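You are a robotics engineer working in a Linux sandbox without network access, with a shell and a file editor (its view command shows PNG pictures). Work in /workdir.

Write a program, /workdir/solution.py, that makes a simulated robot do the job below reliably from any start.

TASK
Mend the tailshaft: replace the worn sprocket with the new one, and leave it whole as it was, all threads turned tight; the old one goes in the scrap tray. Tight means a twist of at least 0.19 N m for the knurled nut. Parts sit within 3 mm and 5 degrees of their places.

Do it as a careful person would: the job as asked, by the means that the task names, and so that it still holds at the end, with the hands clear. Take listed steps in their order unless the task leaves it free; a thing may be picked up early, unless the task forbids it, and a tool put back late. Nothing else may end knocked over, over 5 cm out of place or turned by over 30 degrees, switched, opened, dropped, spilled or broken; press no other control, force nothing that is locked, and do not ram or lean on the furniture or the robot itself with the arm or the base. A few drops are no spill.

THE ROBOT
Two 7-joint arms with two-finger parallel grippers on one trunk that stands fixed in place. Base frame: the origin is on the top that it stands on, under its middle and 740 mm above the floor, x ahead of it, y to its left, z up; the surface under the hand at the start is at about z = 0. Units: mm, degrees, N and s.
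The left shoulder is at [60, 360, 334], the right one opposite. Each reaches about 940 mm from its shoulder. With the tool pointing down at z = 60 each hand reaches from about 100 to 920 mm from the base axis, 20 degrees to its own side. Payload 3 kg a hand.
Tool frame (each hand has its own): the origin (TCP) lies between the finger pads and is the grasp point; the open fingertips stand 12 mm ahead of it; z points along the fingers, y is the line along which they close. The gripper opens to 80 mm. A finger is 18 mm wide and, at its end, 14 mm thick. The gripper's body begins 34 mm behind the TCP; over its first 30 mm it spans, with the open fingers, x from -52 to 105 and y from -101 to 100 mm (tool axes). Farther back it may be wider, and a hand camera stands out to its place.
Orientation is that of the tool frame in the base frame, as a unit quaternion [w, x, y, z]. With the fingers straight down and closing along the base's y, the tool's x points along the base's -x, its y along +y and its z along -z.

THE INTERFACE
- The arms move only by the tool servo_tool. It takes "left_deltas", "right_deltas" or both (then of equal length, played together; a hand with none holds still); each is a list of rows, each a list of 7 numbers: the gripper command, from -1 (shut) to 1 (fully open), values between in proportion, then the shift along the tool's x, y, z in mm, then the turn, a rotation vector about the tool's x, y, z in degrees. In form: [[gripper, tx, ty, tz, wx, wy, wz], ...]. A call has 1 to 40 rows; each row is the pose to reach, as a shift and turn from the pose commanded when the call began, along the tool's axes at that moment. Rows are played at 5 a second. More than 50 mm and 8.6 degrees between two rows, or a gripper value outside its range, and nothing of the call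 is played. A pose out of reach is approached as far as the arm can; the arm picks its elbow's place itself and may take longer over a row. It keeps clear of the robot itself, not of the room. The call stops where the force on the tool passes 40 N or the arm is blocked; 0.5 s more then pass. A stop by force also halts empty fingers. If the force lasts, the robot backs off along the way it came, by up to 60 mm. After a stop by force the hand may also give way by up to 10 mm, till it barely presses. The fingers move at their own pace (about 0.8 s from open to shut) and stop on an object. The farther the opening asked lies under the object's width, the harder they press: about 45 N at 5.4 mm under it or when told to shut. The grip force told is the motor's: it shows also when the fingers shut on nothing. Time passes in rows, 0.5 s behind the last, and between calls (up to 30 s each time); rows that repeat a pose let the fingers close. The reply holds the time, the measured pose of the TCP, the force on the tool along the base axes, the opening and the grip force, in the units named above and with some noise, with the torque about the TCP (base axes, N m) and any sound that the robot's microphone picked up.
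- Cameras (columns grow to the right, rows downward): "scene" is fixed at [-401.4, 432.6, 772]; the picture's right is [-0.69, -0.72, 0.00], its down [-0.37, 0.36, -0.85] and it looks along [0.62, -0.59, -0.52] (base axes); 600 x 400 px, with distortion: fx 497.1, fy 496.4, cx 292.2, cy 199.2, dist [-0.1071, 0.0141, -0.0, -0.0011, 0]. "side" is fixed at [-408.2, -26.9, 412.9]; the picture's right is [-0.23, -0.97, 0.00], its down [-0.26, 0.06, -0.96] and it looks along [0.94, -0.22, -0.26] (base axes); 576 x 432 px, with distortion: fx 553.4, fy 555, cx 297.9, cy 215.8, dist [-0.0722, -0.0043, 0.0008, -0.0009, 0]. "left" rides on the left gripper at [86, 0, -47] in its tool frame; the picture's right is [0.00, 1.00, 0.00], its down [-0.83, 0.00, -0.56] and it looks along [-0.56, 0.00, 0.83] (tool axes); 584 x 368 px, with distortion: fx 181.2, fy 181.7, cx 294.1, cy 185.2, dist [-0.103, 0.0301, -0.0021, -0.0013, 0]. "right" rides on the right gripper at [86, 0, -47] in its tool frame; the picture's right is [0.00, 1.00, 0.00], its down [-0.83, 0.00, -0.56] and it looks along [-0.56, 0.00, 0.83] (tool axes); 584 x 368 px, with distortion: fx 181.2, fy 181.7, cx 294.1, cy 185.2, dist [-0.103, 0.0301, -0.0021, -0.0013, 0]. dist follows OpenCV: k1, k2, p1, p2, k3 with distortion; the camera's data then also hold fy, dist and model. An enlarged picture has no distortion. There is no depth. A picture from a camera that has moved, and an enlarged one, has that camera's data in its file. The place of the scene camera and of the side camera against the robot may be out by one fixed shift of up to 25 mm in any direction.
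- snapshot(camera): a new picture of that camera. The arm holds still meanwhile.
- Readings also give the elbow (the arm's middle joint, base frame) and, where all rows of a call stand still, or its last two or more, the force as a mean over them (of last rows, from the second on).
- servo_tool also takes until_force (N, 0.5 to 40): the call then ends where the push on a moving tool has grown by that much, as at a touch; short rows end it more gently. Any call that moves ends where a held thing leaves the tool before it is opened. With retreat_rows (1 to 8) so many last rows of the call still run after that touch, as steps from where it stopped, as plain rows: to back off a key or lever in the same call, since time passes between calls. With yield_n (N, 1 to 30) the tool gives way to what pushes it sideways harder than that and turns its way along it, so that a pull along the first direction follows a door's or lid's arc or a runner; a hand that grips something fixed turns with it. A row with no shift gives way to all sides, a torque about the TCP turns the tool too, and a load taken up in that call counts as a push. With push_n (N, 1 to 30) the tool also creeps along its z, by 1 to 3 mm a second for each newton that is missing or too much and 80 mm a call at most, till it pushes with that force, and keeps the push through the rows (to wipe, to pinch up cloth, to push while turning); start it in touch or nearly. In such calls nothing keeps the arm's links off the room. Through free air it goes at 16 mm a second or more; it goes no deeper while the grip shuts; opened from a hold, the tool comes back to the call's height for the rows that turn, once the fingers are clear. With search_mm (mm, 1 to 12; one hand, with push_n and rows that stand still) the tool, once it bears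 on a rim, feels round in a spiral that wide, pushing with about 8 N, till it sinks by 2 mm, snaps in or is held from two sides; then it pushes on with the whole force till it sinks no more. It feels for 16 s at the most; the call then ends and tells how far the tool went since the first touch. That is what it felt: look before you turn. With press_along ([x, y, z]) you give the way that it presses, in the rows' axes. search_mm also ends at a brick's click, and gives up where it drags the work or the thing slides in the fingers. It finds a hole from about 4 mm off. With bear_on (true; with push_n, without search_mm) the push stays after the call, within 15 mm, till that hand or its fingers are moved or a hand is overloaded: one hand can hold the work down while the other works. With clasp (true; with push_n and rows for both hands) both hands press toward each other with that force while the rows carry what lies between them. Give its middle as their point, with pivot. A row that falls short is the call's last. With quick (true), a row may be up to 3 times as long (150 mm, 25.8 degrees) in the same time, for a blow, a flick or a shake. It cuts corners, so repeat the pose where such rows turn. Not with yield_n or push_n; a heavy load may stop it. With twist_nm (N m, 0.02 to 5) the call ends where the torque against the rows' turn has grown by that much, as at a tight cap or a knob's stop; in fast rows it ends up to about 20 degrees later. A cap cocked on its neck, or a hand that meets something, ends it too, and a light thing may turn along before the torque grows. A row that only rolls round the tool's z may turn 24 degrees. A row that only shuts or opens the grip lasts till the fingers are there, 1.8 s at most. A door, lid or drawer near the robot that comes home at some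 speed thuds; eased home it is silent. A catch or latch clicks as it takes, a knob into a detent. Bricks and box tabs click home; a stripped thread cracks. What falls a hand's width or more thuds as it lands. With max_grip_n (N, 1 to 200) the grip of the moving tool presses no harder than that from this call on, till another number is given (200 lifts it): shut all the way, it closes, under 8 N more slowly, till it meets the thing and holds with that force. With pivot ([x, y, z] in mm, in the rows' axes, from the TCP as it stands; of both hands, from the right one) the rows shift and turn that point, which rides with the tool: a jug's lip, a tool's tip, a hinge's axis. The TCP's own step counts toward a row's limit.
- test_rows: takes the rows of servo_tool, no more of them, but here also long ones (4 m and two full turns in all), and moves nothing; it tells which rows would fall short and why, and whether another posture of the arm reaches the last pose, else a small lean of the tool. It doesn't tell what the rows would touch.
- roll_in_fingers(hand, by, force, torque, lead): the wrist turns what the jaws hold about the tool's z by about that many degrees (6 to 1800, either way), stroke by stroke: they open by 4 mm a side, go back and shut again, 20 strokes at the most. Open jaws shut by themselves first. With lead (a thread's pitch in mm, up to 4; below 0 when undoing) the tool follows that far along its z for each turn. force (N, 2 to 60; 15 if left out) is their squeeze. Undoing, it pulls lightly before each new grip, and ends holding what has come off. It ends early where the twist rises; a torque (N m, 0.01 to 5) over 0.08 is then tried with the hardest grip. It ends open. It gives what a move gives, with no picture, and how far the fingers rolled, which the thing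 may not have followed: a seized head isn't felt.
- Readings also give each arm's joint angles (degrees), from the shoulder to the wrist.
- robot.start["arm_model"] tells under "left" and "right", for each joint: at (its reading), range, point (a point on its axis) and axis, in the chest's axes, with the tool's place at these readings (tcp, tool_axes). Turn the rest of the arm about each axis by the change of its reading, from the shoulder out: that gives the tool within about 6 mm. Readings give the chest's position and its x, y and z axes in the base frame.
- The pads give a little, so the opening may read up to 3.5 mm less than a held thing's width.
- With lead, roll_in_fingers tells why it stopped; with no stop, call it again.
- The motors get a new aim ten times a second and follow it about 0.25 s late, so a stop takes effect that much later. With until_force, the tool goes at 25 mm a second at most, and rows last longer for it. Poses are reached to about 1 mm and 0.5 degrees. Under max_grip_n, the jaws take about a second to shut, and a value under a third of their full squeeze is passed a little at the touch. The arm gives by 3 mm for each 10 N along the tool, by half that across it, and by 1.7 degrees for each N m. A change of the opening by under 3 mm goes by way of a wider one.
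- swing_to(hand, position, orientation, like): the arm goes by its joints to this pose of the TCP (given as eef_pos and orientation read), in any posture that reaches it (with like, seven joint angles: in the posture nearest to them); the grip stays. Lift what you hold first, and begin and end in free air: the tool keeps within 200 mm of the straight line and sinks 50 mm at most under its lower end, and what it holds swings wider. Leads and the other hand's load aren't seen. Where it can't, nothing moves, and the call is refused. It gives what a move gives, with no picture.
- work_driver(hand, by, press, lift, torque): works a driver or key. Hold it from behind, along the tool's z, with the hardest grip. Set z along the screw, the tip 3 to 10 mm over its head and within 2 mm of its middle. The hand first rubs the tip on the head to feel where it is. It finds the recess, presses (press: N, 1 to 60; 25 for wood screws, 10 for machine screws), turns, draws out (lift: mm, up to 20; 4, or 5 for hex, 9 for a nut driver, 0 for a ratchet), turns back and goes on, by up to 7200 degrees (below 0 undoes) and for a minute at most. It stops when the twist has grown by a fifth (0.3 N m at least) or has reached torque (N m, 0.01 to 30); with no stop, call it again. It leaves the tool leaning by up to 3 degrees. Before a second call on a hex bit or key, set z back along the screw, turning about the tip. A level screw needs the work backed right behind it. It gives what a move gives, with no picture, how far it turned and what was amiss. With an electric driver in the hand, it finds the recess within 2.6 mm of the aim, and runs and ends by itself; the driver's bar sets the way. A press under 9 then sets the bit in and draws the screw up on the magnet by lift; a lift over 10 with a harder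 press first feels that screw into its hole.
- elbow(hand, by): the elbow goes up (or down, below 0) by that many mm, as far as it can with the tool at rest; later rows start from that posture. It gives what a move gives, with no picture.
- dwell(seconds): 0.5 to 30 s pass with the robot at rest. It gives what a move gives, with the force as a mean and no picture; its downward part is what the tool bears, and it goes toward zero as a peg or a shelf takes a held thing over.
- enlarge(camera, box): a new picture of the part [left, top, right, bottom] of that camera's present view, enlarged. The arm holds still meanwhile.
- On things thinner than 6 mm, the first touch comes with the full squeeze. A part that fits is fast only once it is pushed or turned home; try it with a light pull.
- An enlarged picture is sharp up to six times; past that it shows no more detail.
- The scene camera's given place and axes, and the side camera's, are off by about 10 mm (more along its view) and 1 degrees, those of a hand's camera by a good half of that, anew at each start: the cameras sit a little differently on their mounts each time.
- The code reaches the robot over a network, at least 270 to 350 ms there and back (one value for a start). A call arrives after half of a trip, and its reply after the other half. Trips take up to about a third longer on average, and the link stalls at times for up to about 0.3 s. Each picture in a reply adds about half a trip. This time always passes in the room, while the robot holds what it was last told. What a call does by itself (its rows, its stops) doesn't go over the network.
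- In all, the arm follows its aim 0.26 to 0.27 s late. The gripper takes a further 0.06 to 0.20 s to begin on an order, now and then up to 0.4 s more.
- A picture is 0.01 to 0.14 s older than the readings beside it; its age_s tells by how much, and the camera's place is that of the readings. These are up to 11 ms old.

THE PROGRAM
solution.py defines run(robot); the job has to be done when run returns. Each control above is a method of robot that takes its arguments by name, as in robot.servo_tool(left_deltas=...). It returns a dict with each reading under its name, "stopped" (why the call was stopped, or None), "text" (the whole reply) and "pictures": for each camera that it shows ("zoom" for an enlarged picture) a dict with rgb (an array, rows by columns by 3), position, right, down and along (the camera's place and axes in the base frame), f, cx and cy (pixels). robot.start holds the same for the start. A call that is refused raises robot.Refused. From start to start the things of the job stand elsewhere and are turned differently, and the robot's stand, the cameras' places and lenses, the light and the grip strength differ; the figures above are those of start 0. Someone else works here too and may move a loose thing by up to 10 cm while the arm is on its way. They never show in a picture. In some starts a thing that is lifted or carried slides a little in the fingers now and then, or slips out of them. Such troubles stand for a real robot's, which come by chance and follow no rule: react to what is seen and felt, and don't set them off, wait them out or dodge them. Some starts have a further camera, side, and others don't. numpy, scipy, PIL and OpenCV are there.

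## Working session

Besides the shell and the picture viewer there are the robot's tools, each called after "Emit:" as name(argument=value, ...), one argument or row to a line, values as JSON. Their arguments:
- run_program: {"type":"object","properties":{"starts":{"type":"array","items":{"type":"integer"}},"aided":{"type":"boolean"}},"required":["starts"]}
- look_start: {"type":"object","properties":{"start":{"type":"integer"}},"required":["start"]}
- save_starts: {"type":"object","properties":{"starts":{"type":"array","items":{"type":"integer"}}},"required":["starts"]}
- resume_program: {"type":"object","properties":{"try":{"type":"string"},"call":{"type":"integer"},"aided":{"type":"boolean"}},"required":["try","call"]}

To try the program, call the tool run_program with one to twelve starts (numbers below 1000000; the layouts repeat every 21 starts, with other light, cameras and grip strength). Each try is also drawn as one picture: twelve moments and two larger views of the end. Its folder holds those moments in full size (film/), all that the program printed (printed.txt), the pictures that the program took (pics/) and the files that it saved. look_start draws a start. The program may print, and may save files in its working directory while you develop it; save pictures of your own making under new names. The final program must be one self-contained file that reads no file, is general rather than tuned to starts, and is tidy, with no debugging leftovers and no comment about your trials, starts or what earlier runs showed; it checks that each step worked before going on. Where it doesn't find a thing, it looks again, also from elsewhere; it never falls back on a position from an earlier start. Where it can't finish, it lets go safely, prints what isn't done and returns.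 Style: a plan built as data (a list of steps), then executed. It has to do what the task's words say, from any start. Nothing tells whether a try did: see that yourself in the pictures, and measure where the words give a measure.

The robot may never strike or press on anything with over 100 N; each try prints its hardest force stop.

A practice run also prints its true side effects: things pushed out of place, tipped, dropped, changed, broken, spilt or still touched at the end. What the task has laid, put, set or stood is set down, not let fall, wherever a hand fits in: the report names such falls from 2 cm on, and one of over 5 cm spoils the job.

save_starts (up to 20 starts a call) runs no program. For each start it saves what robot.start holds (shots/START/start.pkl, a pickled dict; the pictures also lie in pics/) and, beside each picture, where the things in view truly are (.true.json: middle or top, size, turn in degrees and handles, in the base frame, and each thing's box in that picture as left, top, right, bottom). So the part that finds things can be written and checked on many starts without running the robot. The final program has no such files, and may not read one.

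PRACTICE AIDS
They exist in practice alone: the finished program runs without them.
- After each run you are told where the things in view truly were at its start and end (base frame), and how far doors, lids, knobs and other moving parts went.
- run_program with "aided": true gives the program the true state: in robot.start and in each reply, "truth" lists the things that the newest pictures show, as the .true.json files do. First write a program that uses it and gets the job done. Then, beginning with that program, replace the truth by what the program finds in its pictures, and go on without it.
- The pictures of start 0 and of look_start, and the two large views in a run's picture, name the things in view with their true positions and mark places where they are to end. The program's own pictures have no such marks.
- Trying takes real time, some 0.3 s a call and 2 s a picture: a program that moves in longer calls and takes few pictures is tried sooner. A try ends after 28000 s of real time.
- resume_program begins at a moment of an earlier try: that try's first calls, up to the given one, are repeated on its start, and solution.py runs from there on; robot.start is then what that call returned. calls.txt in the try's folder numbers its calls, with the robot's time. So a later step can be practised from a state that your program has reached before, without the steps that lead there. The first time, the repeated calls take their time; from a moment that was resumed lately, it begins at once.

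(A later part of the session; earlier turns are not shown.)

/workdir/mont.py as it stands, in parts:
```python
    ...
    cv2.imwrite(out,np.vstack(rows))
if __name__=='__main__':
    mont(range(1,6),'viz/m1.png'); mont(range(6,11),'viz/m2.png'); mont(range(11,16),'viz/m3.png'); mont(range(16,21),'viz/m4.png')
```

View /workdir/viz/m1.png

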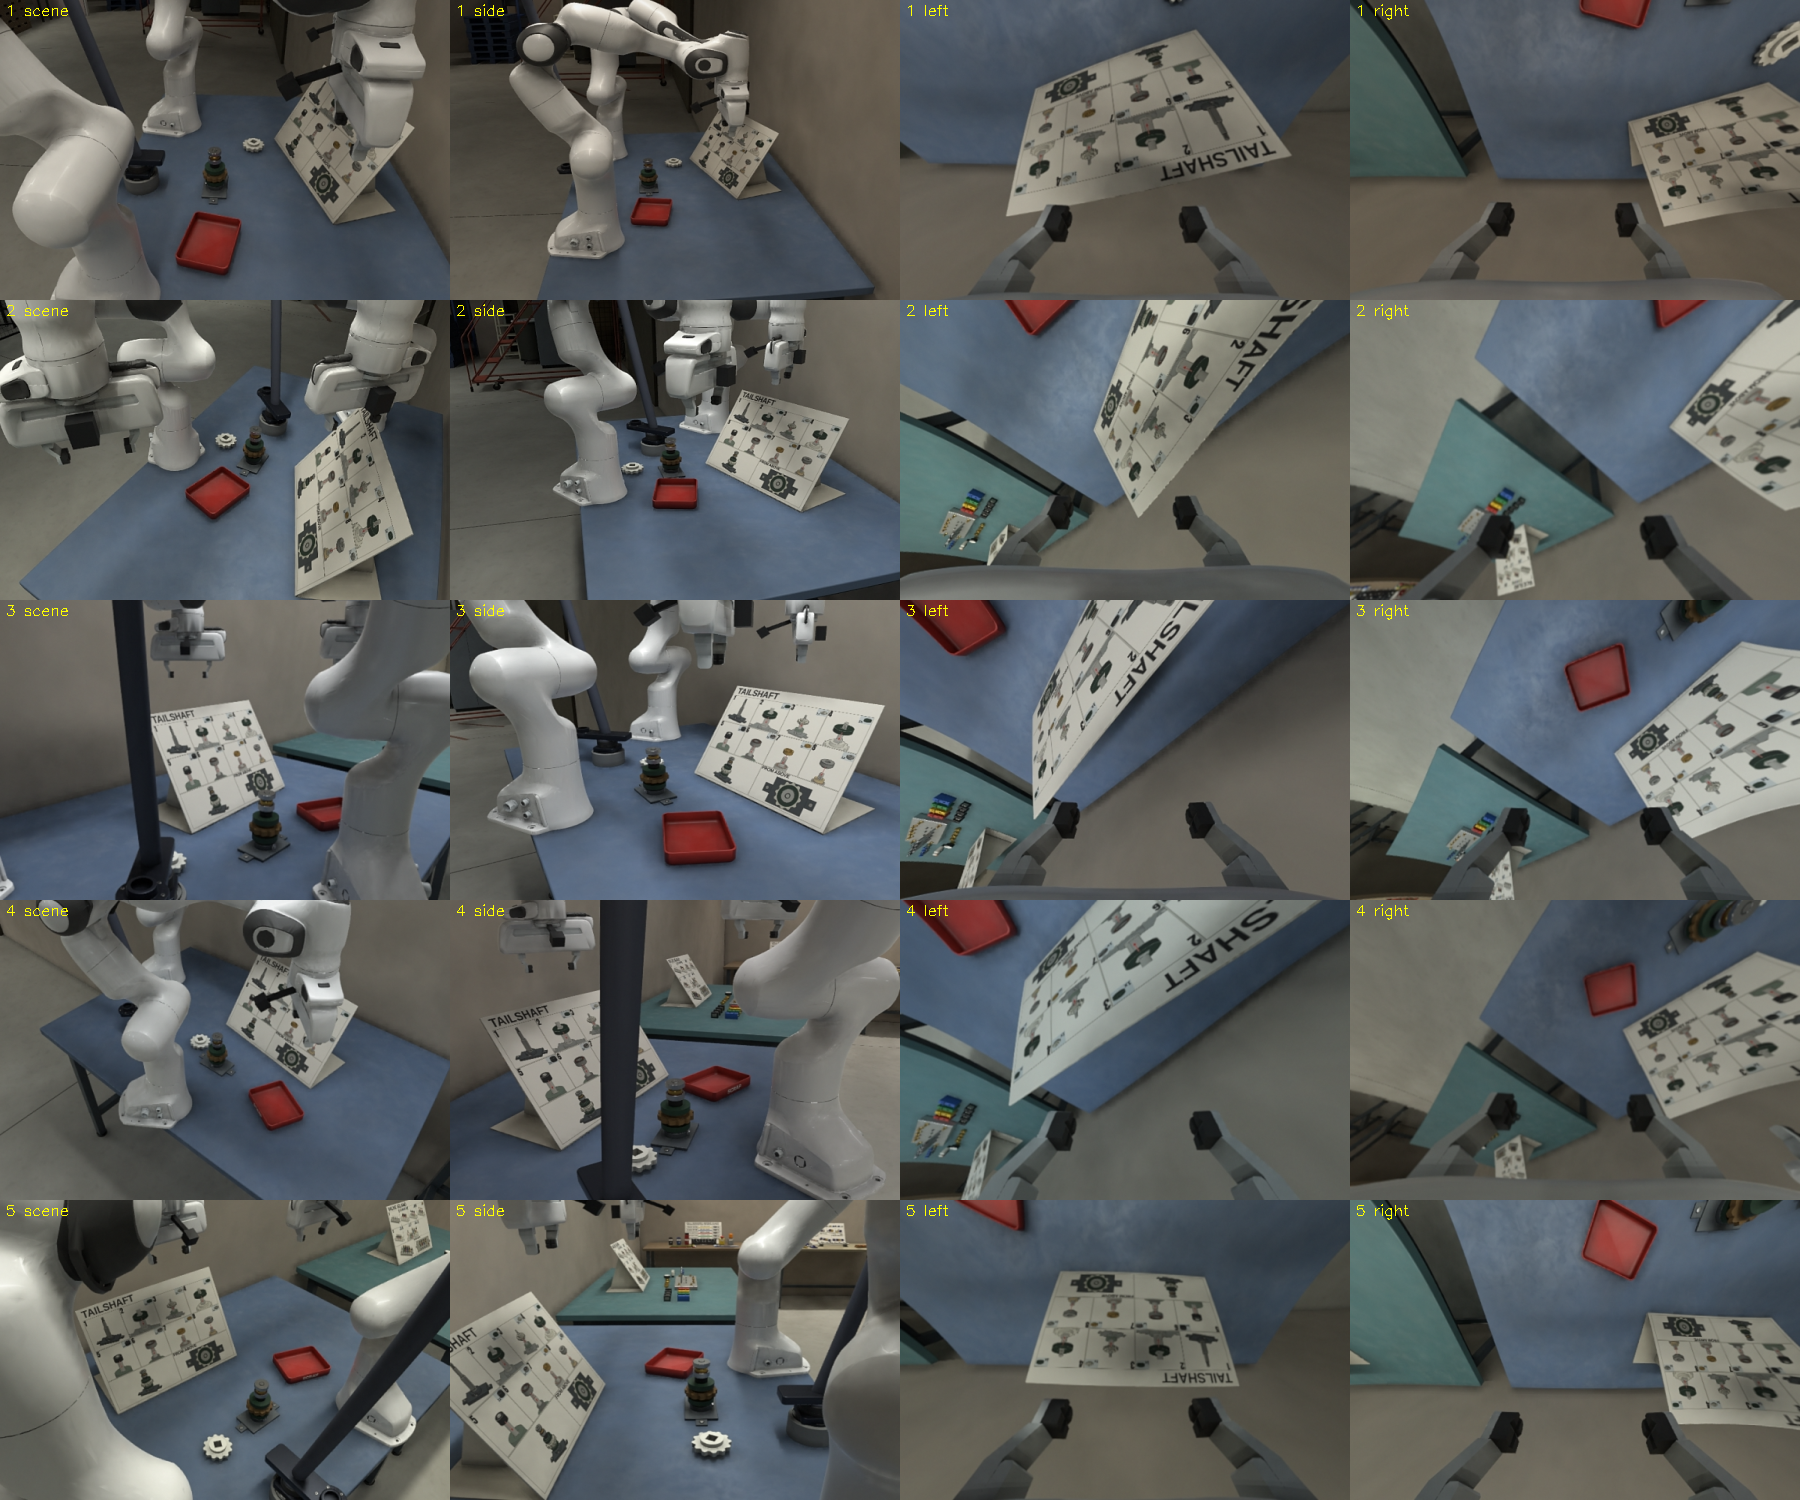

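View /workdir/viz/m2.png

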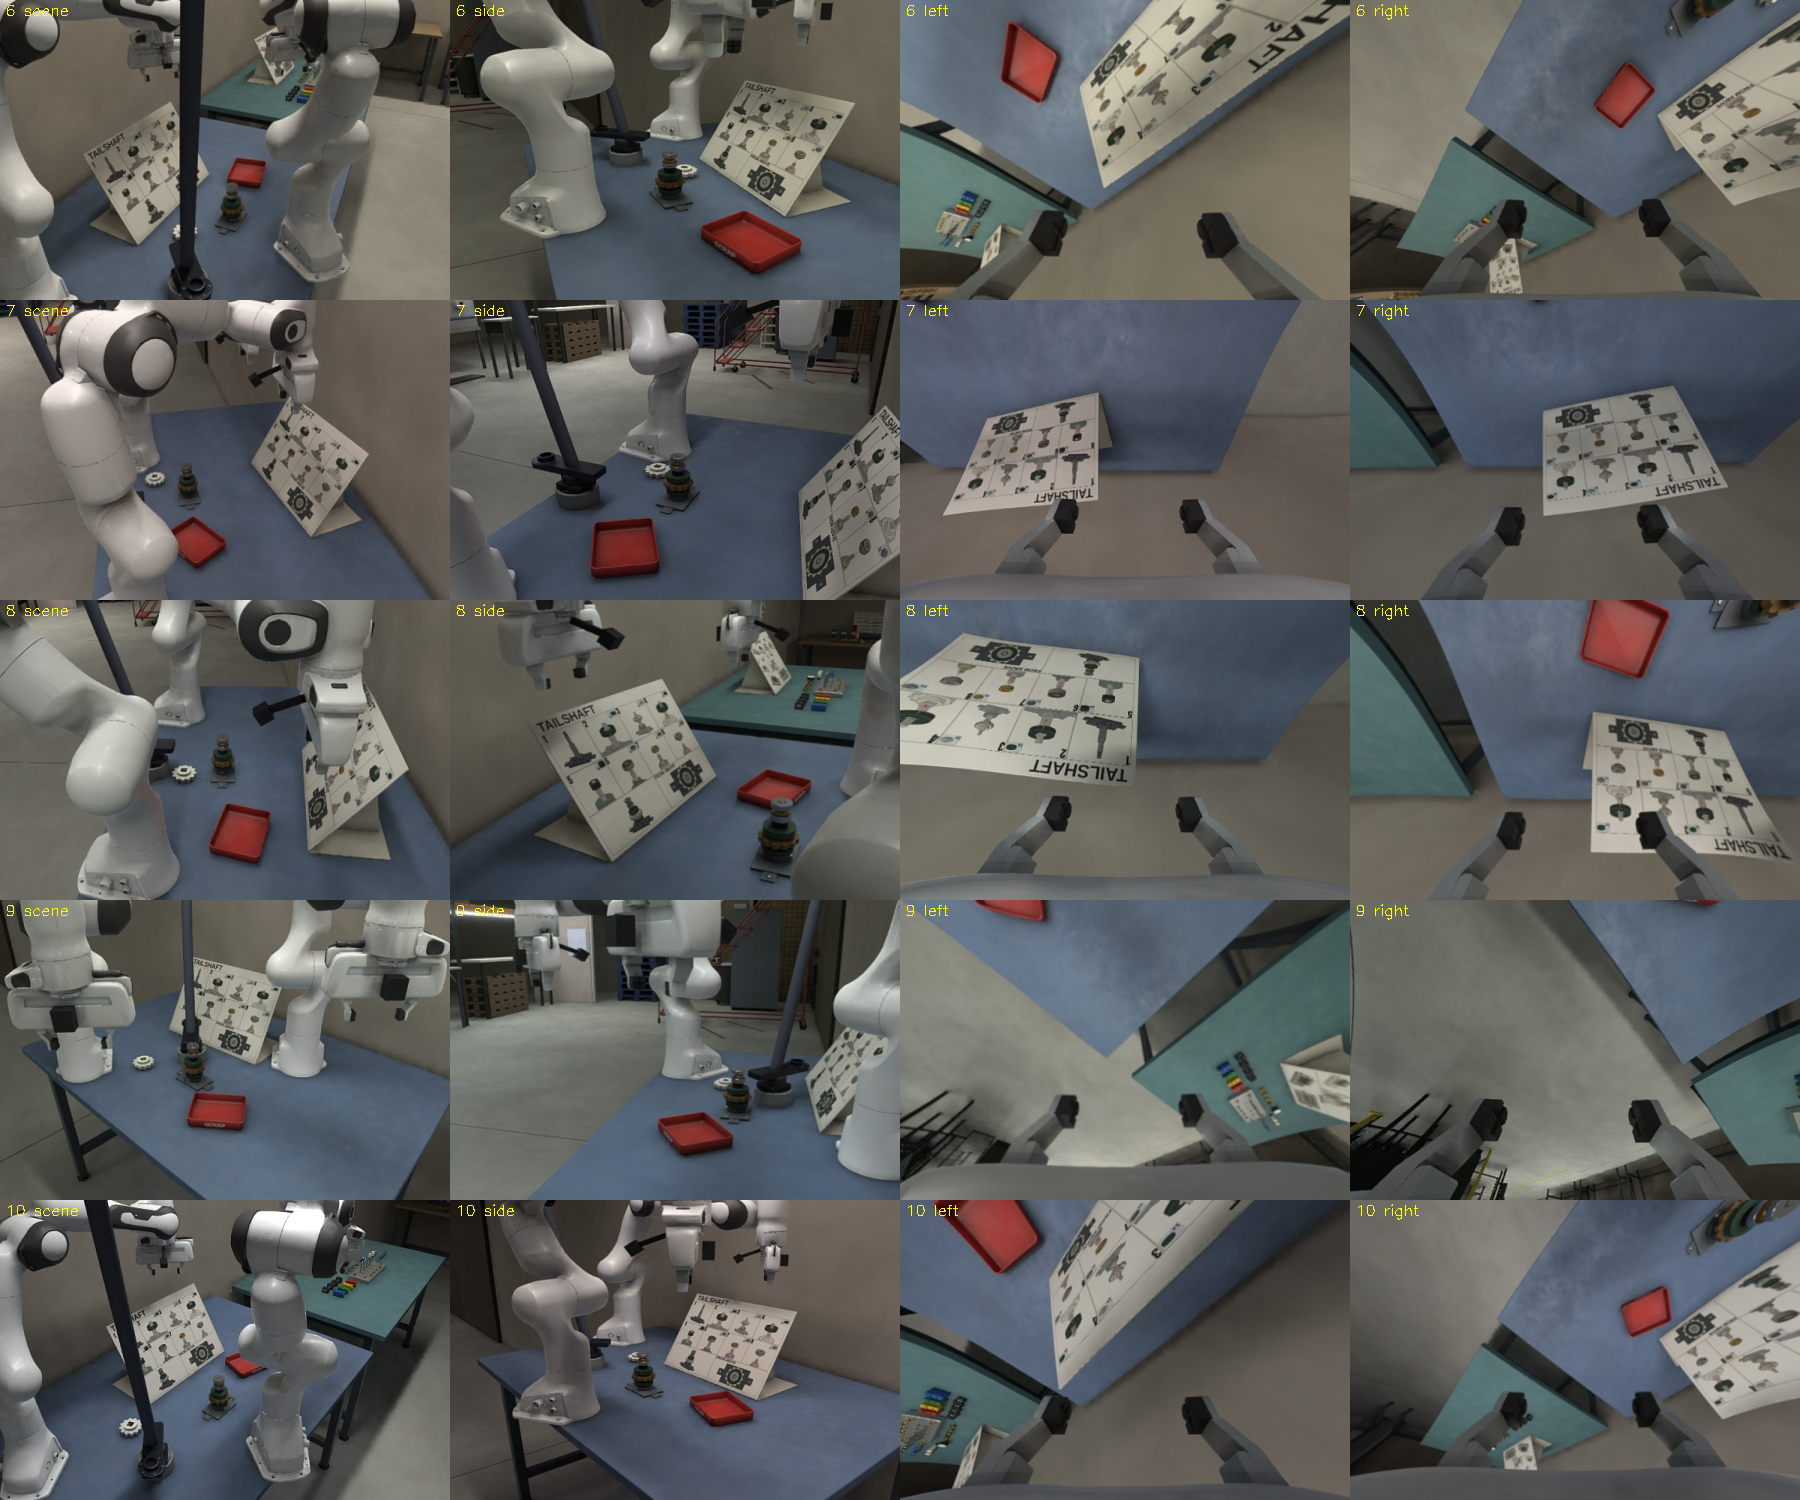

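View /workdir/viz/m3.png

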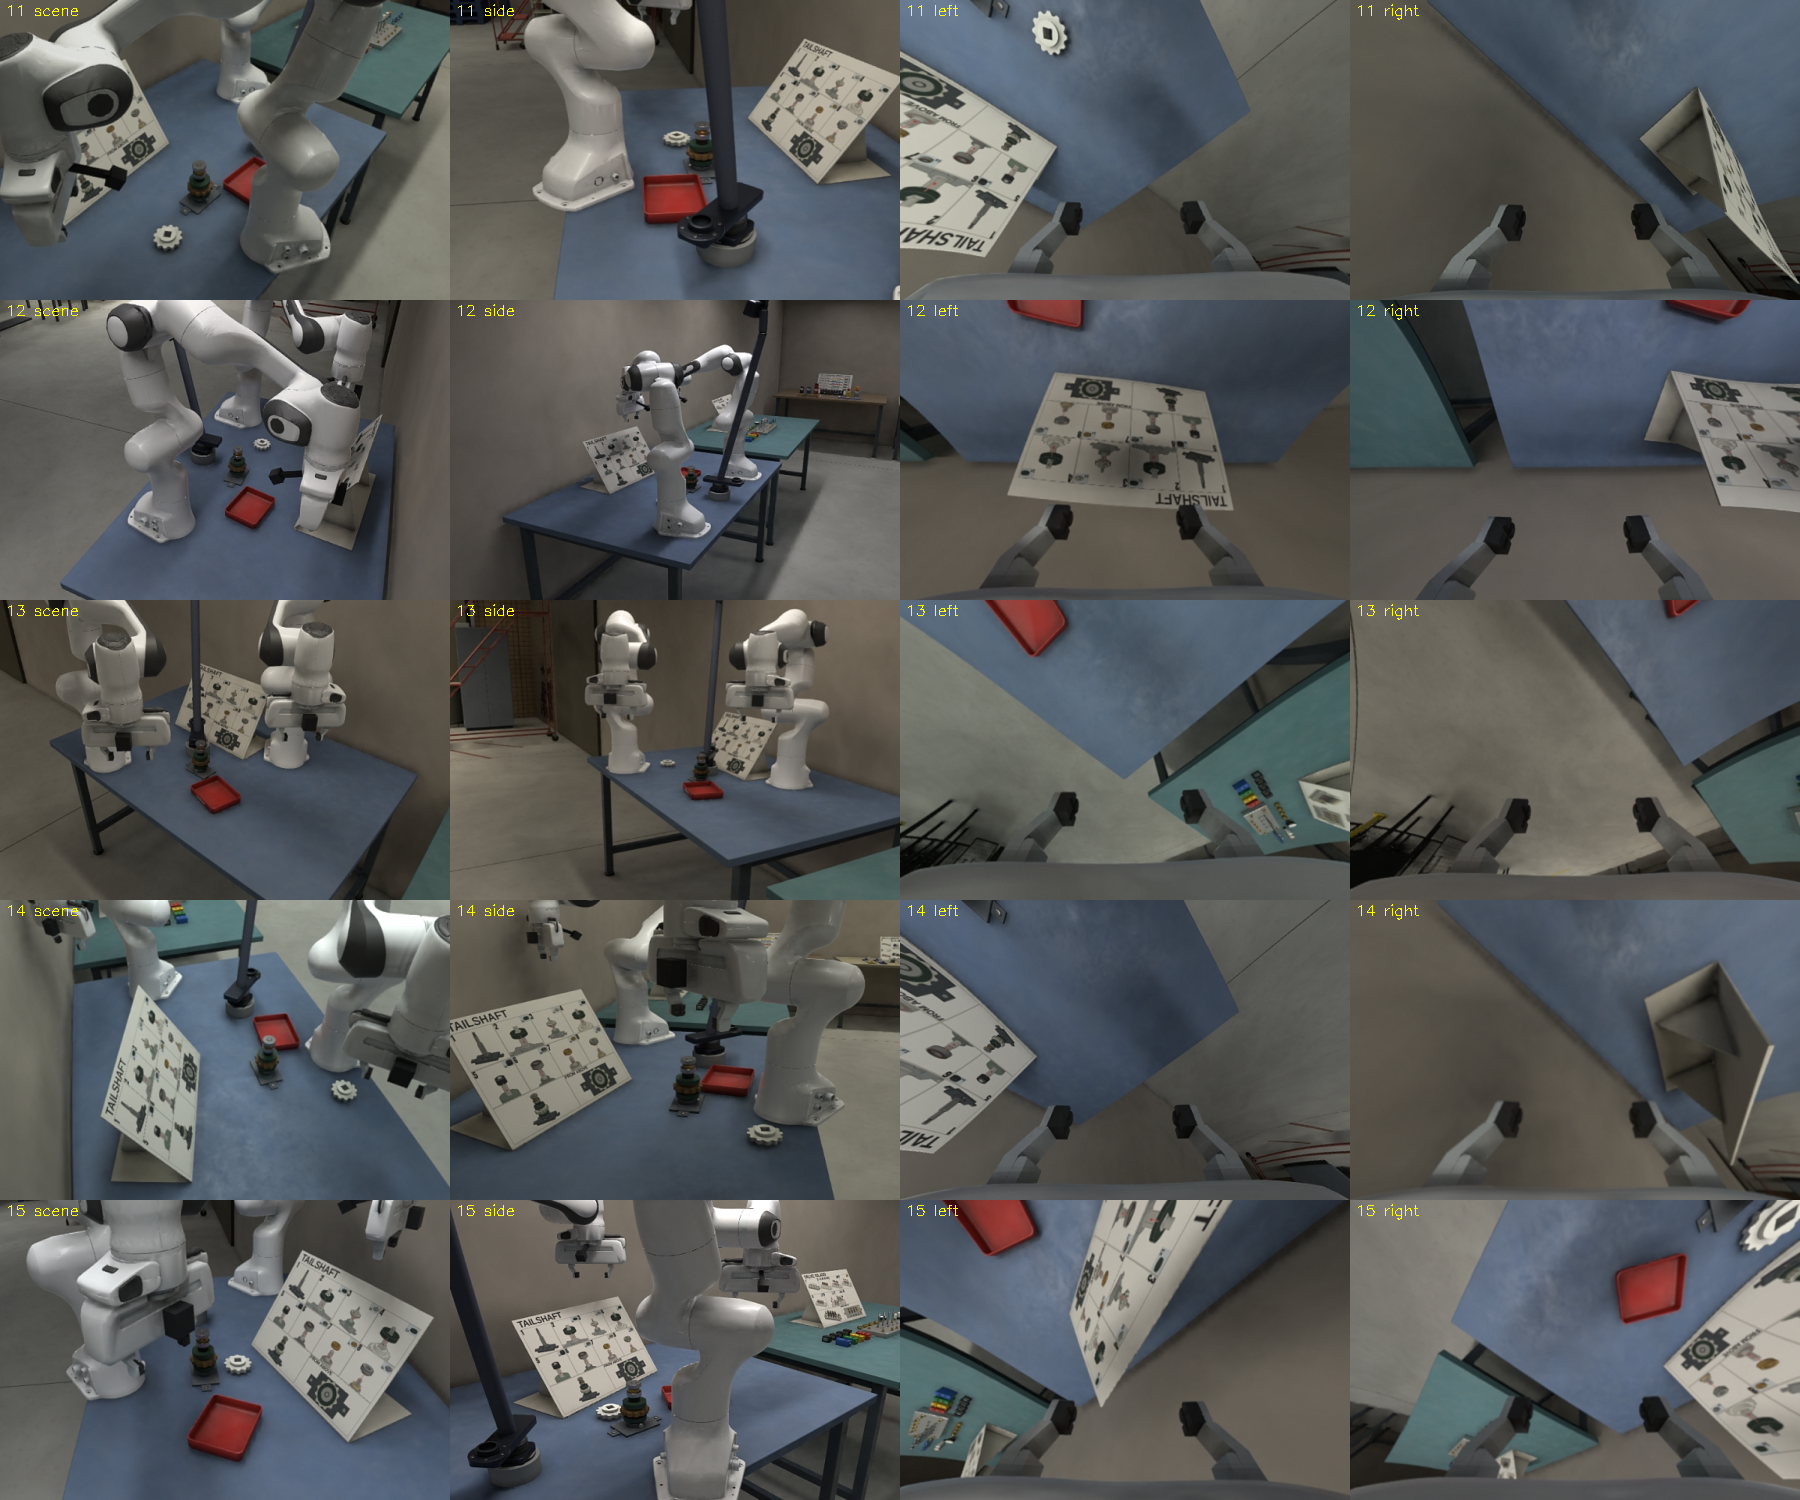

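View /workdir/viz/m4.png

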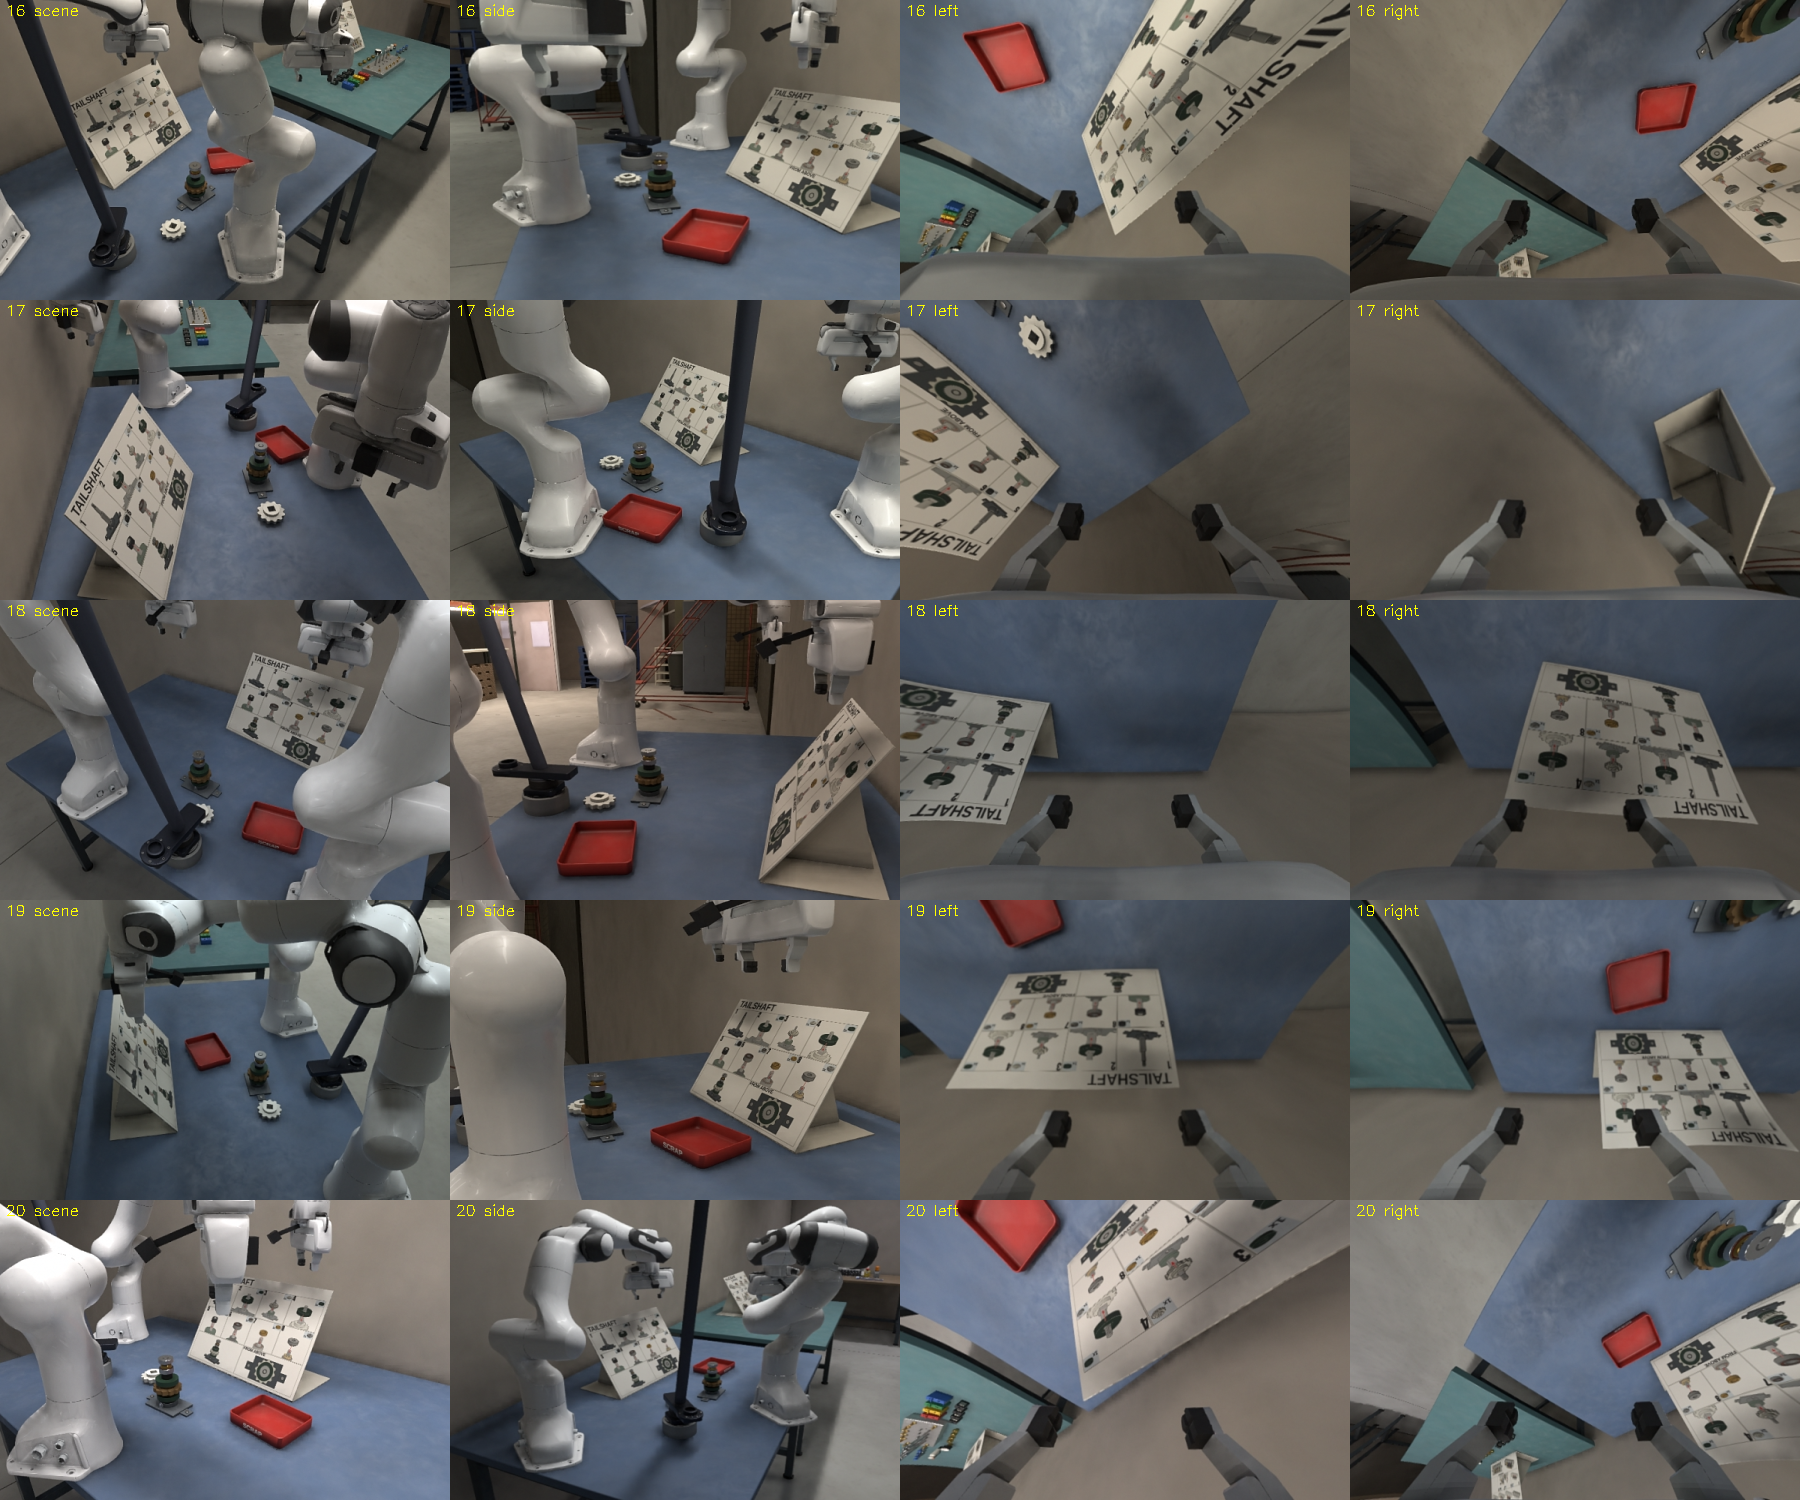

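```bash
cd /workdir; cat > solution.py <<'EOF'
import numpy as np, cv2, json
def proj(p, X):
    d=np.asarray(X,float)-p['position']
    x,y,z=d@p['right'],d@p['down'],d@p['along']
    return p['cx']+p['f']*x/z, p['cy']+p['f']*y/z
def run(robot):
    s=robot.start
    print(s.keys())
    print(json.dumps(s.get('truth'))[:3000])
    print([m for m in dir(robot) if not m.startswith('__')])
    tr=s['truth']
    things=tr['things'] if isinstance(tr,dict) and 'things' in tr else tr
    for cam in ('side','scene'):
        p=s['pictures'][cam]
        for name,half in (('worn sprocket',55),('new sprocket',45),('leaflet',130)):
            t=[t for t in things if t['name']==name and 'centre' in t][0]
            u,v=proj(p,t['centre'])
            H,W=p['rgb'].shape[:2]
            box=[int(max(0,u-half)),int(max(0,v-half)),int(min(W,u+half)),int(min(H,v+half))]
            r=robot.enlarge(camera=cam,box=box)
            z=r['pictures']
            print(cam,name,box,r.keys(),{k:{a:(b.shape if a=='rgb' else b) for a,b in q.items()} for k,q in z.items()})
            print(r['text'])
    r=robot.servo_tool(right_deltas=[[1,0,0,0,0,0,0]])
    print(r.keys(), r['pictures'].keys(), r['text'])
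    r=robot.snapshot(camera='right')
    print(r.keys(), r['pictures'].keys(), r['text'])
    r=robot.test_rows(right_deltas=[[1,200,300,100,0,0,0],[1,500,500,100,0,0,0]])
    print(r)
    r=robot.dwell(seconds=0.5)
    print({k:v for k,v in r.items() if k!='truth'})
EOF
```

```text
(no output)
```

Emit:
run_program(
  starts=[5],
  aided=true,
)

```text
start 5: the program ran to its end; ended at 6 s after 10 calls; force stops 0; side effects: none; picture: runs/003_start5/film.png
truly, at the start (base frame, mm): guide disc middle [215.0, -100.0, 32.0], turned -90.0 degrees; new sprocket middle [200.0, 51.0, 14.0], turned -117.0 degrees; guide disc middle [215.0, -100.0, 72.0], turned -90.0 degrees; spacer sleeve middle [215.0, -100.0, 86.0], turned -90.0 degrees; shaft bearing middle [215.0, -100.0, 100.0], turned -90.0 degrees; thrust collar middle [215.0, -100.0, 110.0], turned -90.0 degrees; knurled nut middle [215.0, -100.0, 122.0], turned -90.0 degrees; worn sprocket middle [215.0, -100.0, 52.0], turned -90.0 degrees; scrap tray top [276.0, -343.0, 4.0], turned -110.0 degrees; leaflet middle [548.0, -15.0, 133.0], turned -92.0 degrees; scrap tray middle [276.0, -343.0, 15.0], turned -110.0 degrees
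truly, at the end (base frame, mm): guide disc middle [215.0, -100.0, 32.0], turned -90.0 degrees; new sprocket middle [200.0, 51.0, 14.0], turned -117.0 degrees; guide disc middle [215.0, -100.0, 72.0], turned -90.0 degrees; spacer sleeve middle [215.0, -100.0, 86.0], turned -90.0 degrees; shaft bearing middle [215.0, -100.0, 100.0], turned -90.0 degrees; thrust collar middle [215.0, -100.0, 110.0], turned -90.0 degrees; knurled nut middle [215.0, -100.0, 122.0], turned -90.0 degrees; worn sprocket middle [215.0, -100.0, 52.0], turned -90.0 degrees; scrap tray top [276.0, -343.0, 4.0], turned -110.0 degrees; leaflet middle [548.0, -15.0, 133.0], turned -92.0 degrees; scrap tray middle [276.0, -343.0, 15.0], turned -110.0 degrees
6.0]}, {'name': 'thrust collar', 'centre': [215.0, -100.0, 110.0], 'size': [26.0, 26.0, 8.0], 'yaw': -90.0, 'tilt': 0, 'foot_top_z': [106.0, 114.0]}, {'name': 'knurled nut', 'centre': [215.0, -100.0, 122.0], 'size': [36.0, 36.0, 15.0], 'yaw': -90.0, 'tilt': 0, 'foot_top_z': [115.0, 130.0]}, {'name': 'worn sprocket', 'centre': [215.0, -100.0, 52.0], 'size': [70.0, 70.0, 28.0], 'yaw': -90.0, 'tilt': 0, 'foot_top_z': [38.0, 66.0]}, {'name': 'scrap tray', 'top': [276.0, -343.0, 4.0], 'size': [140.0, 110.0], 'yaw': -110.0}, {'name': 'leaflet', 'centre': [548.0, -15.0, 133.0], 'size': [420.0, 193.0, 265.0], 'yaw': -92.0, 'tilt': 0, 'foot_top_z': [0.0, 265.0]}, {'name': 'scrap tray', 'centre': [276.0, -343.0, 15.0], 'size': [150.0, 120.0, 30.0], 'yaw': -110.0, 'tilt': 0, 'foot_top_z': [0.0, 30.0]}], 'pictures': {}}
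{'stopped': None, 'text': 't: 6.3\nleft_eef_pos: [484.2, -31.0, 398.8]\nleft_orientation: [0.0, 0.0, 1.0, 0.0]\nleft_wrist_force: [0.8, 0.2, 0.2]\nleft_mean force: [0.26, 0.04, -0.1]\nleft_wrist_torque: [-0.02, 0.02, -0.01]\nleft_gripper_width: 79.8\nleft_grip_force: 0.0\nleft_joint angles: [35.1, 2.9, 7.7, 105.1, -0.4, 72.1, 43.0]\nleft_elbow: [133.2, 294.3, 644.9]\nright_eef_pos: [381.7, -434.7, 386.5]\nright_orientation: [0.0, 0.0, 1.0, 0.0]\nright_wrist_force: [-0.1, 0.0, 0.6]\nright_mean force: [0.09, -0.32, 0.04]\nright_wrist_torque: [-0.01, 0.02, -0.03]\nright_gripper_width: 80.1\nright_grip_force: 0.0\nright_joint angles: [-9.6, -41.9, -2.8, 148.5, -2.0, 73.4, -11.2]\nright_elbow: [-86.4, -340.0, 625.1]\nchest position: [-0.0, -0.1, 334.1]\nchest axes: [[1.0, 0.0, 0.0], [0.0, 1.0, 0.0], [0.0, 0.0, 1.0]]', 't': 6.3, 'left_eef_pos': [484.2, -31.0, 398.8], 'left_orientation': [0.0, 0.0, 1.0, 0.0], 'left_wrist_force': [0.8, 0.2, 0.2], 'left_mean force': [0.26, 0.04, -0.1], 'left_wrist_torque': [-0.02, 0.02, -0.01], 'left_gripper_width': 79.8, 'left_grip_force': 0.0, 'left_joint angles': [35.1, 2.9, 7.7, 105.1, -0.4, 72.1, 43.0], 'left_elbow': [133.2, 294.3, 644.9], 'right_eef_pos': [381.7, -434.7, 386.5], 'right_orientation': [0.0, 0.0, 1.0, 0.0], 'right_wrist_force': [-0.1, 0.0, 0.6], 'right_mean force': [0.09, -0.32, 0.04], 'right_wrist_torque': [-0.01, 0.02, -0.03], 'right_gripper_width': 80.1, 'right_grip_force': 0.0, 'right_joint angles': [-9.6, -41.9, -2.8, 148.5, -2.0, 73.4, -11.2], 'right_elbow': [-86.4, -340.0, 625.1], 'chest position': [-0.0, -0.1, 334.1], 'chest axes': [[1.0, 0.0, 0.0], [0.0, 1.0, 0.0], [0.0, 0.0, 1.0]], 'pictures': {}}
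```

```bash
cd /workdir; ls -R runs/003_start5 | head -70; cat runs/003_start5/calls.txt; cut -c1-900 runs/003_start5/printed.txt | grep -v "^left_\|^right_\|^chest" | head -60
```

```text
runs/003_start5:
calls.txt
film
film.png
pics
printed.txt
solution.py

runs/003_start5/film:
00_0s.png
01_0s.png
02_0s.png
03_6s.png
04_6s.png
05_6s.png
06_6s.png
07_6s.png
08_6s.png
09_6s.png
10_6s.png
11_6s.png

runs/003_start5/pics:
000_left.json
000_left.png
000_right.json
000_right.png
000_scene.json
000_scene.png
000_side.json
000_side.png
001_zoom.json
001_zoom.png
002_zoom.json
002_zoom.png
003_zoom.json
003_zoom.png
004_zoom.json
004_zoom.png
005_zoom.json
005_zoom.png
006_zoom.json
006_zoom.png
008_right.json
008_right.png
1 0.2 s enlarge
2 0.8 s enlarge
3 1.4 s enlarge
4 1.9 s enlarge
5 2.4 s enlarge
6 2.9 s enlarge
7 4.2 s servo_tool
8 4.5 s snapshot
9 5.0 s test_rows
10 6.3 s dwell
dict_keys(['stopped', 'text', 't', 'left_eef_pos', 'left_orientation', 'left_wrist_force', 'left_wrist_torque', 'left_gripper_width', 'left_grip_force', 'left_joint angles', 'left_elbow', 'right_eef_pos', 'right_orientation', 'right_wrist_force', 'right_wrist_torque', 'right_gripper_width', 'right_grip_force', 'right_joint angles', 'right_elbow', 'chest position', 'chest axes', 'truth', 'pictures', 'arm_model'])
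[{"name": "guide disc", "centre": [215.0, -100.0, 32.0], "size": [56.0, 56.0, 12.0], "yaw": -90.0, "tilt": 0, "foot_top_z": [26.0, 38.0]}, {"name": "new sprocket", "centre": [200.0, 51.0, 14.0], "size": [70.0, 70.0, 28.0], "yaw": -117.0, "tilt": 0, "foot_top_z": [0.0, 28.0]}, {"name": "guide disc", "centre": [215.0, -100.0, 72.0], "size": [56.0, 56.0, 12.0], "yaw": -90.0, "tilt": 0, "foot_top_z": [66.0, 78.0]}, {"name": "spacer sleeve", "centre": [215.0, -100.0, 86.0], "size": [28.0, 28.0, 16.0], "yaw": -90.0, "tilt": 0, "foot_top_z": [78.0, 94.0]}, {"name": "shaft bearing", "centre": [215.0, -100.0, 100.0], "size": [35.0, 35.0, 12.0], "yaw": -90.0, "tilt": 0, "foot_top_z": [94.0, 106.0]}, {"name": "thrust collar", "centre": [215.0, -100.0, 110.0], "size": [26.0, 26.0, 8.0], "yaw": -90.0, "tilt": 0, "foot_top_z": [106.0, 114.0]}, {"name": "knurled nut", "centre": [215.0, -100.0, 122.0], 
['Refused', '_answer', '_n', 'start']
side worn sprocket [256, 228, 366, 338] dict_keys(['stopped', 'text', '3.94 times; it has an f, cx and cy of its own', 'truth', 'pictures']) {'zoom': {'position': array([232.5, 623.7, 469.9]), 'right': array([-1.    , -0.0074,  0.    ]), 'down': array([-0.0028,  0.3809, -0.9246]), 'along': array([ 0.0068, -0.9246, -0.3809]), 'f': 1993.3, 'cx': 235.7, 'cy': -48.0, 'age_s': 0.097, 'rgb': (435, 576, 3)}}
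3.94 times; it has an f, cx and cy of its own
side new sprocket [279, 317, 369, 407] dict_keys(['stopped', 'text', '4.75 times; it has an f, cx and cy of its own', 'truth', 'pictures']) {'zoom': {'position': array([232.5, 623.7, 469.9]), 'right': array([-1.    , -0.0074,  0.    ]), 'down': array([-0.0028,  0.3809, -0.9246]), 'along': array([ 0.0068, -0.9246, -0.3809]), 'f': 2401.0, 'cx': 162.0, 'cy': -480.7, 'age_s': 0.098, 'rgb': (435, 576, 3)}}
4.75 times; it has an f, cx and cy of its own
side leaflet [0, 133, 210, 393] dict_keys(['stopped', 'text', '1.62 times; it has an f, cx and cy of its own', 'truth', 'pictures']) {'zoom': {'position': array([232.5, 623.7, 469.9]), 'right': array([-1.    , -0.0074,  0.    ]), 'down': array([-0.0028,  0.3809, -0.9246]), 'along': array([ 0.0068, -0.9246, -0.3809]), 'f': 820.6, 'cx': 506.9, 'cy': 138.1, 'age_s': 0.116, 'rgb': (435, 576, 3)}}
1.62 times; it has an f, cx and cy of its own
scene worn sprocket [284, 221, 394, 331] dict_keys(['stopped', 'text', '3.53 times; it has an f, cx and cy of its own', 'truth', 'pictures']) {'zoom': {'position': array([-187.3,  335.3,  723.3]), 'right': array([-0.6178, -0.7864,  0.    ]), 'down': array([-0.4961,  0.3897, -0.7759]), 'along': array([ 0.6101, -0.4793, -0.6309]), 'f': 1569.1, 'cx': 131.9, 'cy': -77.3, 'age_s': 0.123, 'rgb': (396, 600, 3)}}
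3.53 times; it has an f, cx and cy of its own
scene new sprocket [238, 288, 328, 378] dict_keys(['stopped', 'text', '4.25 times; it has an f, cx and cy of its own', 'truth', 'pictures']) {'zoom': {'position': array([-187.3,  335.3,  723.3]), 'right': array([-0.6178, -0.7864,  0.    ]), 'down': array([-0.4961,  0.3897, -0.7759]), 'along': array([ 0.6101, -0.4793, -0.6309]), 'f': 1889.0, 'cx': 339.5, 'cy': -379.4, 'age_s': 0.114, 'rgb': (396, 600, 3)}}
4.25 times; it has an f, cx and cy of its own
scene leaflet [81, 49, 341, 309] dict_keys(['stopped', 'text', '1.47 times; it has an f, cx and cy of its own', 'truth', 'pictures']) {'zoom': {'position': array([-187.3,  335.3,  723.3]), 'right': array([-0.6178, -0.7864,  0.    ]), 'down': array([-0.4961,  0.3897, -0.7759]), 'along': array([ 0.6101, -0.4793, -0.6309]), 'f': 653.5, 'cx': 424.4, 'cy': 229.1, 'age_s': 0.115, 'rgb': (396, 600, 3)}}
1.47 times; it has an f, cx and cy of its own
dict_keys(['stopped', 'text', 't', 'left_eef_pos', 'left_orientation', 'left_wrist_force', 'left_mean force', 'left_wrist_torque', 'left_gripper_width', 'left_grip_force', 'left_joint angles', 'left_elbow', 'right_eef_pos', 'right_orientation', 'right_wrist_force', 'right_mean force', 'right_wrist_torque', 'right_gripper_width', 'right_grip_force', 'right_joint angles', 'right_elbow', "right joints allow a turn about the tool's z of", 'chest position', 'chest axes', 'truth', 'pictures']) dict_keys([]) t: 4.2
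right joints allow a turn about the tool's z of: [190.0, -260.0]
dict_keys(['stopped', 'text', 'taken', 'truth', 'pictures']) dict_keys(['right']) taken
{'stopped': None, 'text': "right hand would fall short: row 2 (row 2: the arm would meet the robot's body; short by 178.0 mm and 0.0 degrees; no clear posture reaches the last pose from here; it does with the tool turned by [-15.0, 0.0, 0.0] degrees about the base axes)", 'right hand would fall short': "row 2 (row 2: the arm would meet the robot's body; short by 178.0 mm and 0.0 degrees; no clear posture reaches the last pose from here; it does with the tool turned by [-15.0, 0.0, 0.0] degrees about the base axes)", 'truth': [{'name': 'guide disc', 'centre': [215.0, -100.0, 32.0], 'size': [56.0, 56.0, 12.0], 'yaw': -90.0, 'tilt': 0, 'foot_top_z': [26.0, 38.0]}, {'name': 'new sprocket', 'centre': [200.0, 51.0, 14.0], 'size': [70.0, 70.0, 28.0], 'yaw': -117.0, 'tilt': 0, 'foot_top_z': [0.0, 28.0]}, {'name': 'guide disc', 'centre': [215.0, -100.0, 72.0], 'size': [56.0, 56.0, 12.0], 'yaw': -
{'stopped': None, 'text': 't: 6.3\nleft_eef_pos: [484.2, -31.0, 398.8]\nleft_orientation: [0.0, 0.0, 1.0, 0.0]\nleft_wrist_force: [0.8, 0.2, 0.2]\nleft_mean force: [0.26, 0.04, -0.1]\nleft_wrist_torque: [-0.02, 0.02, -0.01]\nleft_gripper_width: 79.8\nleft_grip_force: 0.0\nleft_joint angles: [35.1, 2.9, 7.7, 105.1, -0.4, 72.1, 43.0]\nleft_elbow: [133.2, 294.3, 644.9]\nright_eef_pos: [381.7, -434.7, 386.5]\nright_orientation: [0.0, 0.0, 1.0, 0.0]\nright_wrist_force: [-0.1, 0.0, 0.6]\nright_mean force: [0.09, -0.32, 0.04]\nright_wrist_torque: [-0.01, 0.02, -0.03]\nright_gripper_width: 80.1\nright_grip_force: 0.0\nright_joint angles: [-9.6, -41.9, -2.8, 148.5, -2.0, 73.4, -11.2]\nright_elbow: [-86.4, -340.0, 625.1]\nchest position: [-0.0, -0.1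, 334.1]\nchest axes: [[1.0, 0.0, 0.0], [0.0, 1.0, 0.0], [0.0, 0.0, 1.0]]', 't': 6.3, 'left_eef_pos': [484.2, -31.0, 398.8], 'left_orientation': [0.0, 
```

View /workdir/runs/003_start5/film.png

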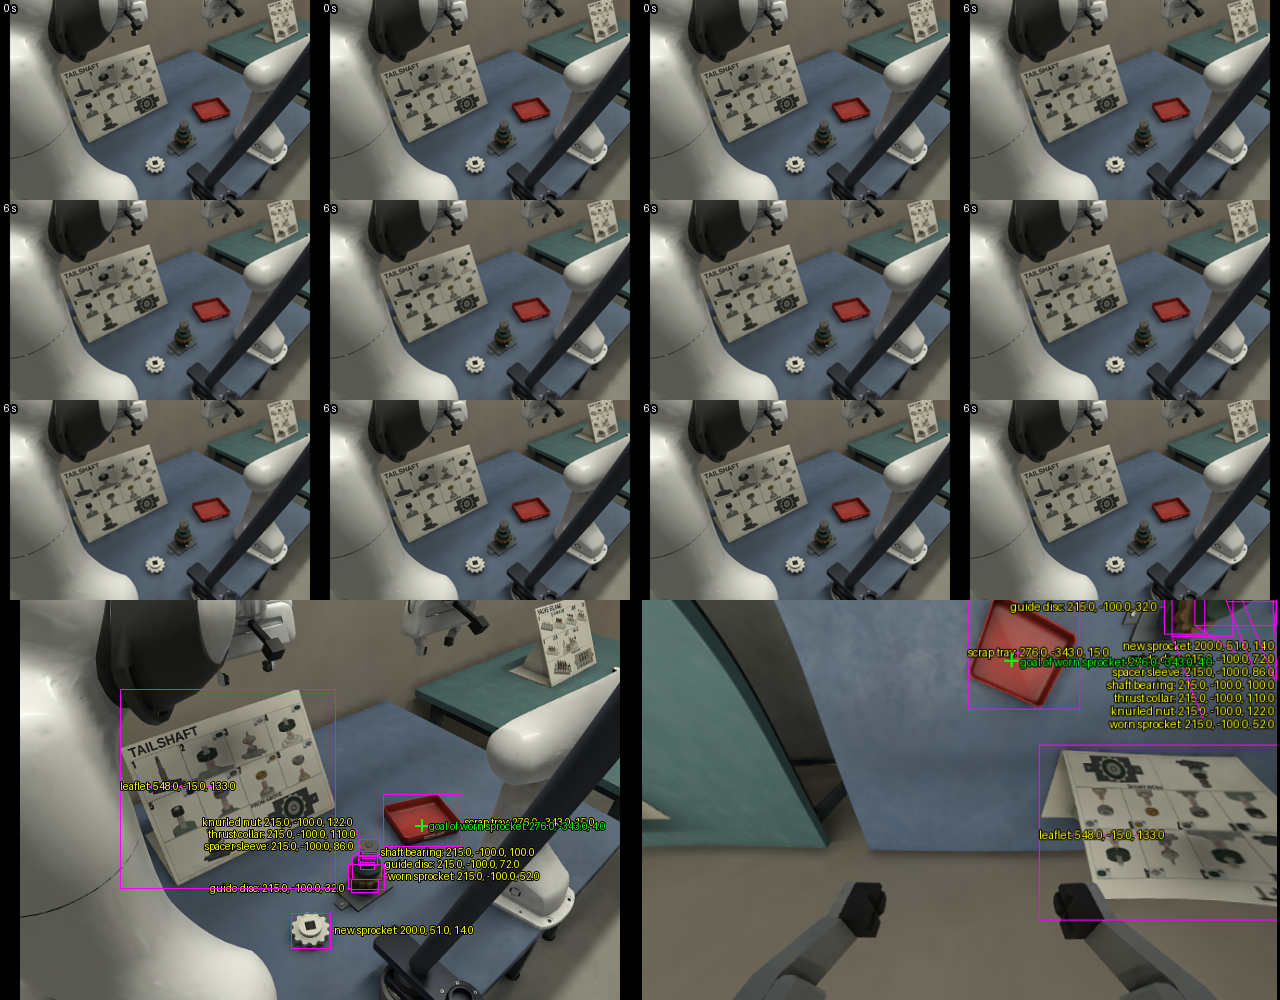

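```bash
cd /workdir; cat > grid.py <<'EOF'
import sys, cv2, numpy as np
def grid(files, out, cols=2, w=None):
    ims=[]
    for f in files:
        im=cv2.imread(f) if isinstance(f,str) else f.copy()
        if w: im=cv2.resize(im,(w,int(im.shape[0]*w/im.shape[1])),interpolation=cv2.INTER_CUBIC if w>im.shape[1] else cv2.INTER_AREA)
        if isinstance(f,str): cv2.putText(im,'/'.join(f.split('/')[-3:]).replace('/pics',''),(4,14),0,0.45,(0,255,255),1)
        ims.append(im)
    H=max(i.shape[0] for i in ims); W=max(i.shape[1] for i in ims)
    rows=(len(ims)+cols-1)//cols
    o=np.zeros((rows*H,cols*W,3),np.uint8)
    for k,im in enumerate(ims):
        o[(k//cols)*H:(k//cols)*H+im.shape[0],(k%cols)*W:(k%cols)*W+im.shape[1]]=im
    cv2.imwrite(out,o)
if __name__=='__main__':
    grid(sys.argv[4:],sys.argv[1],int(sys.argv[2]),int(sys.argv[3]) or None)
EOF
python3 grid.py viz/g.png 2 800 runs/003_start5/pics/00{1,2,4,5}_zoom.png
```

```text
(no output)
```

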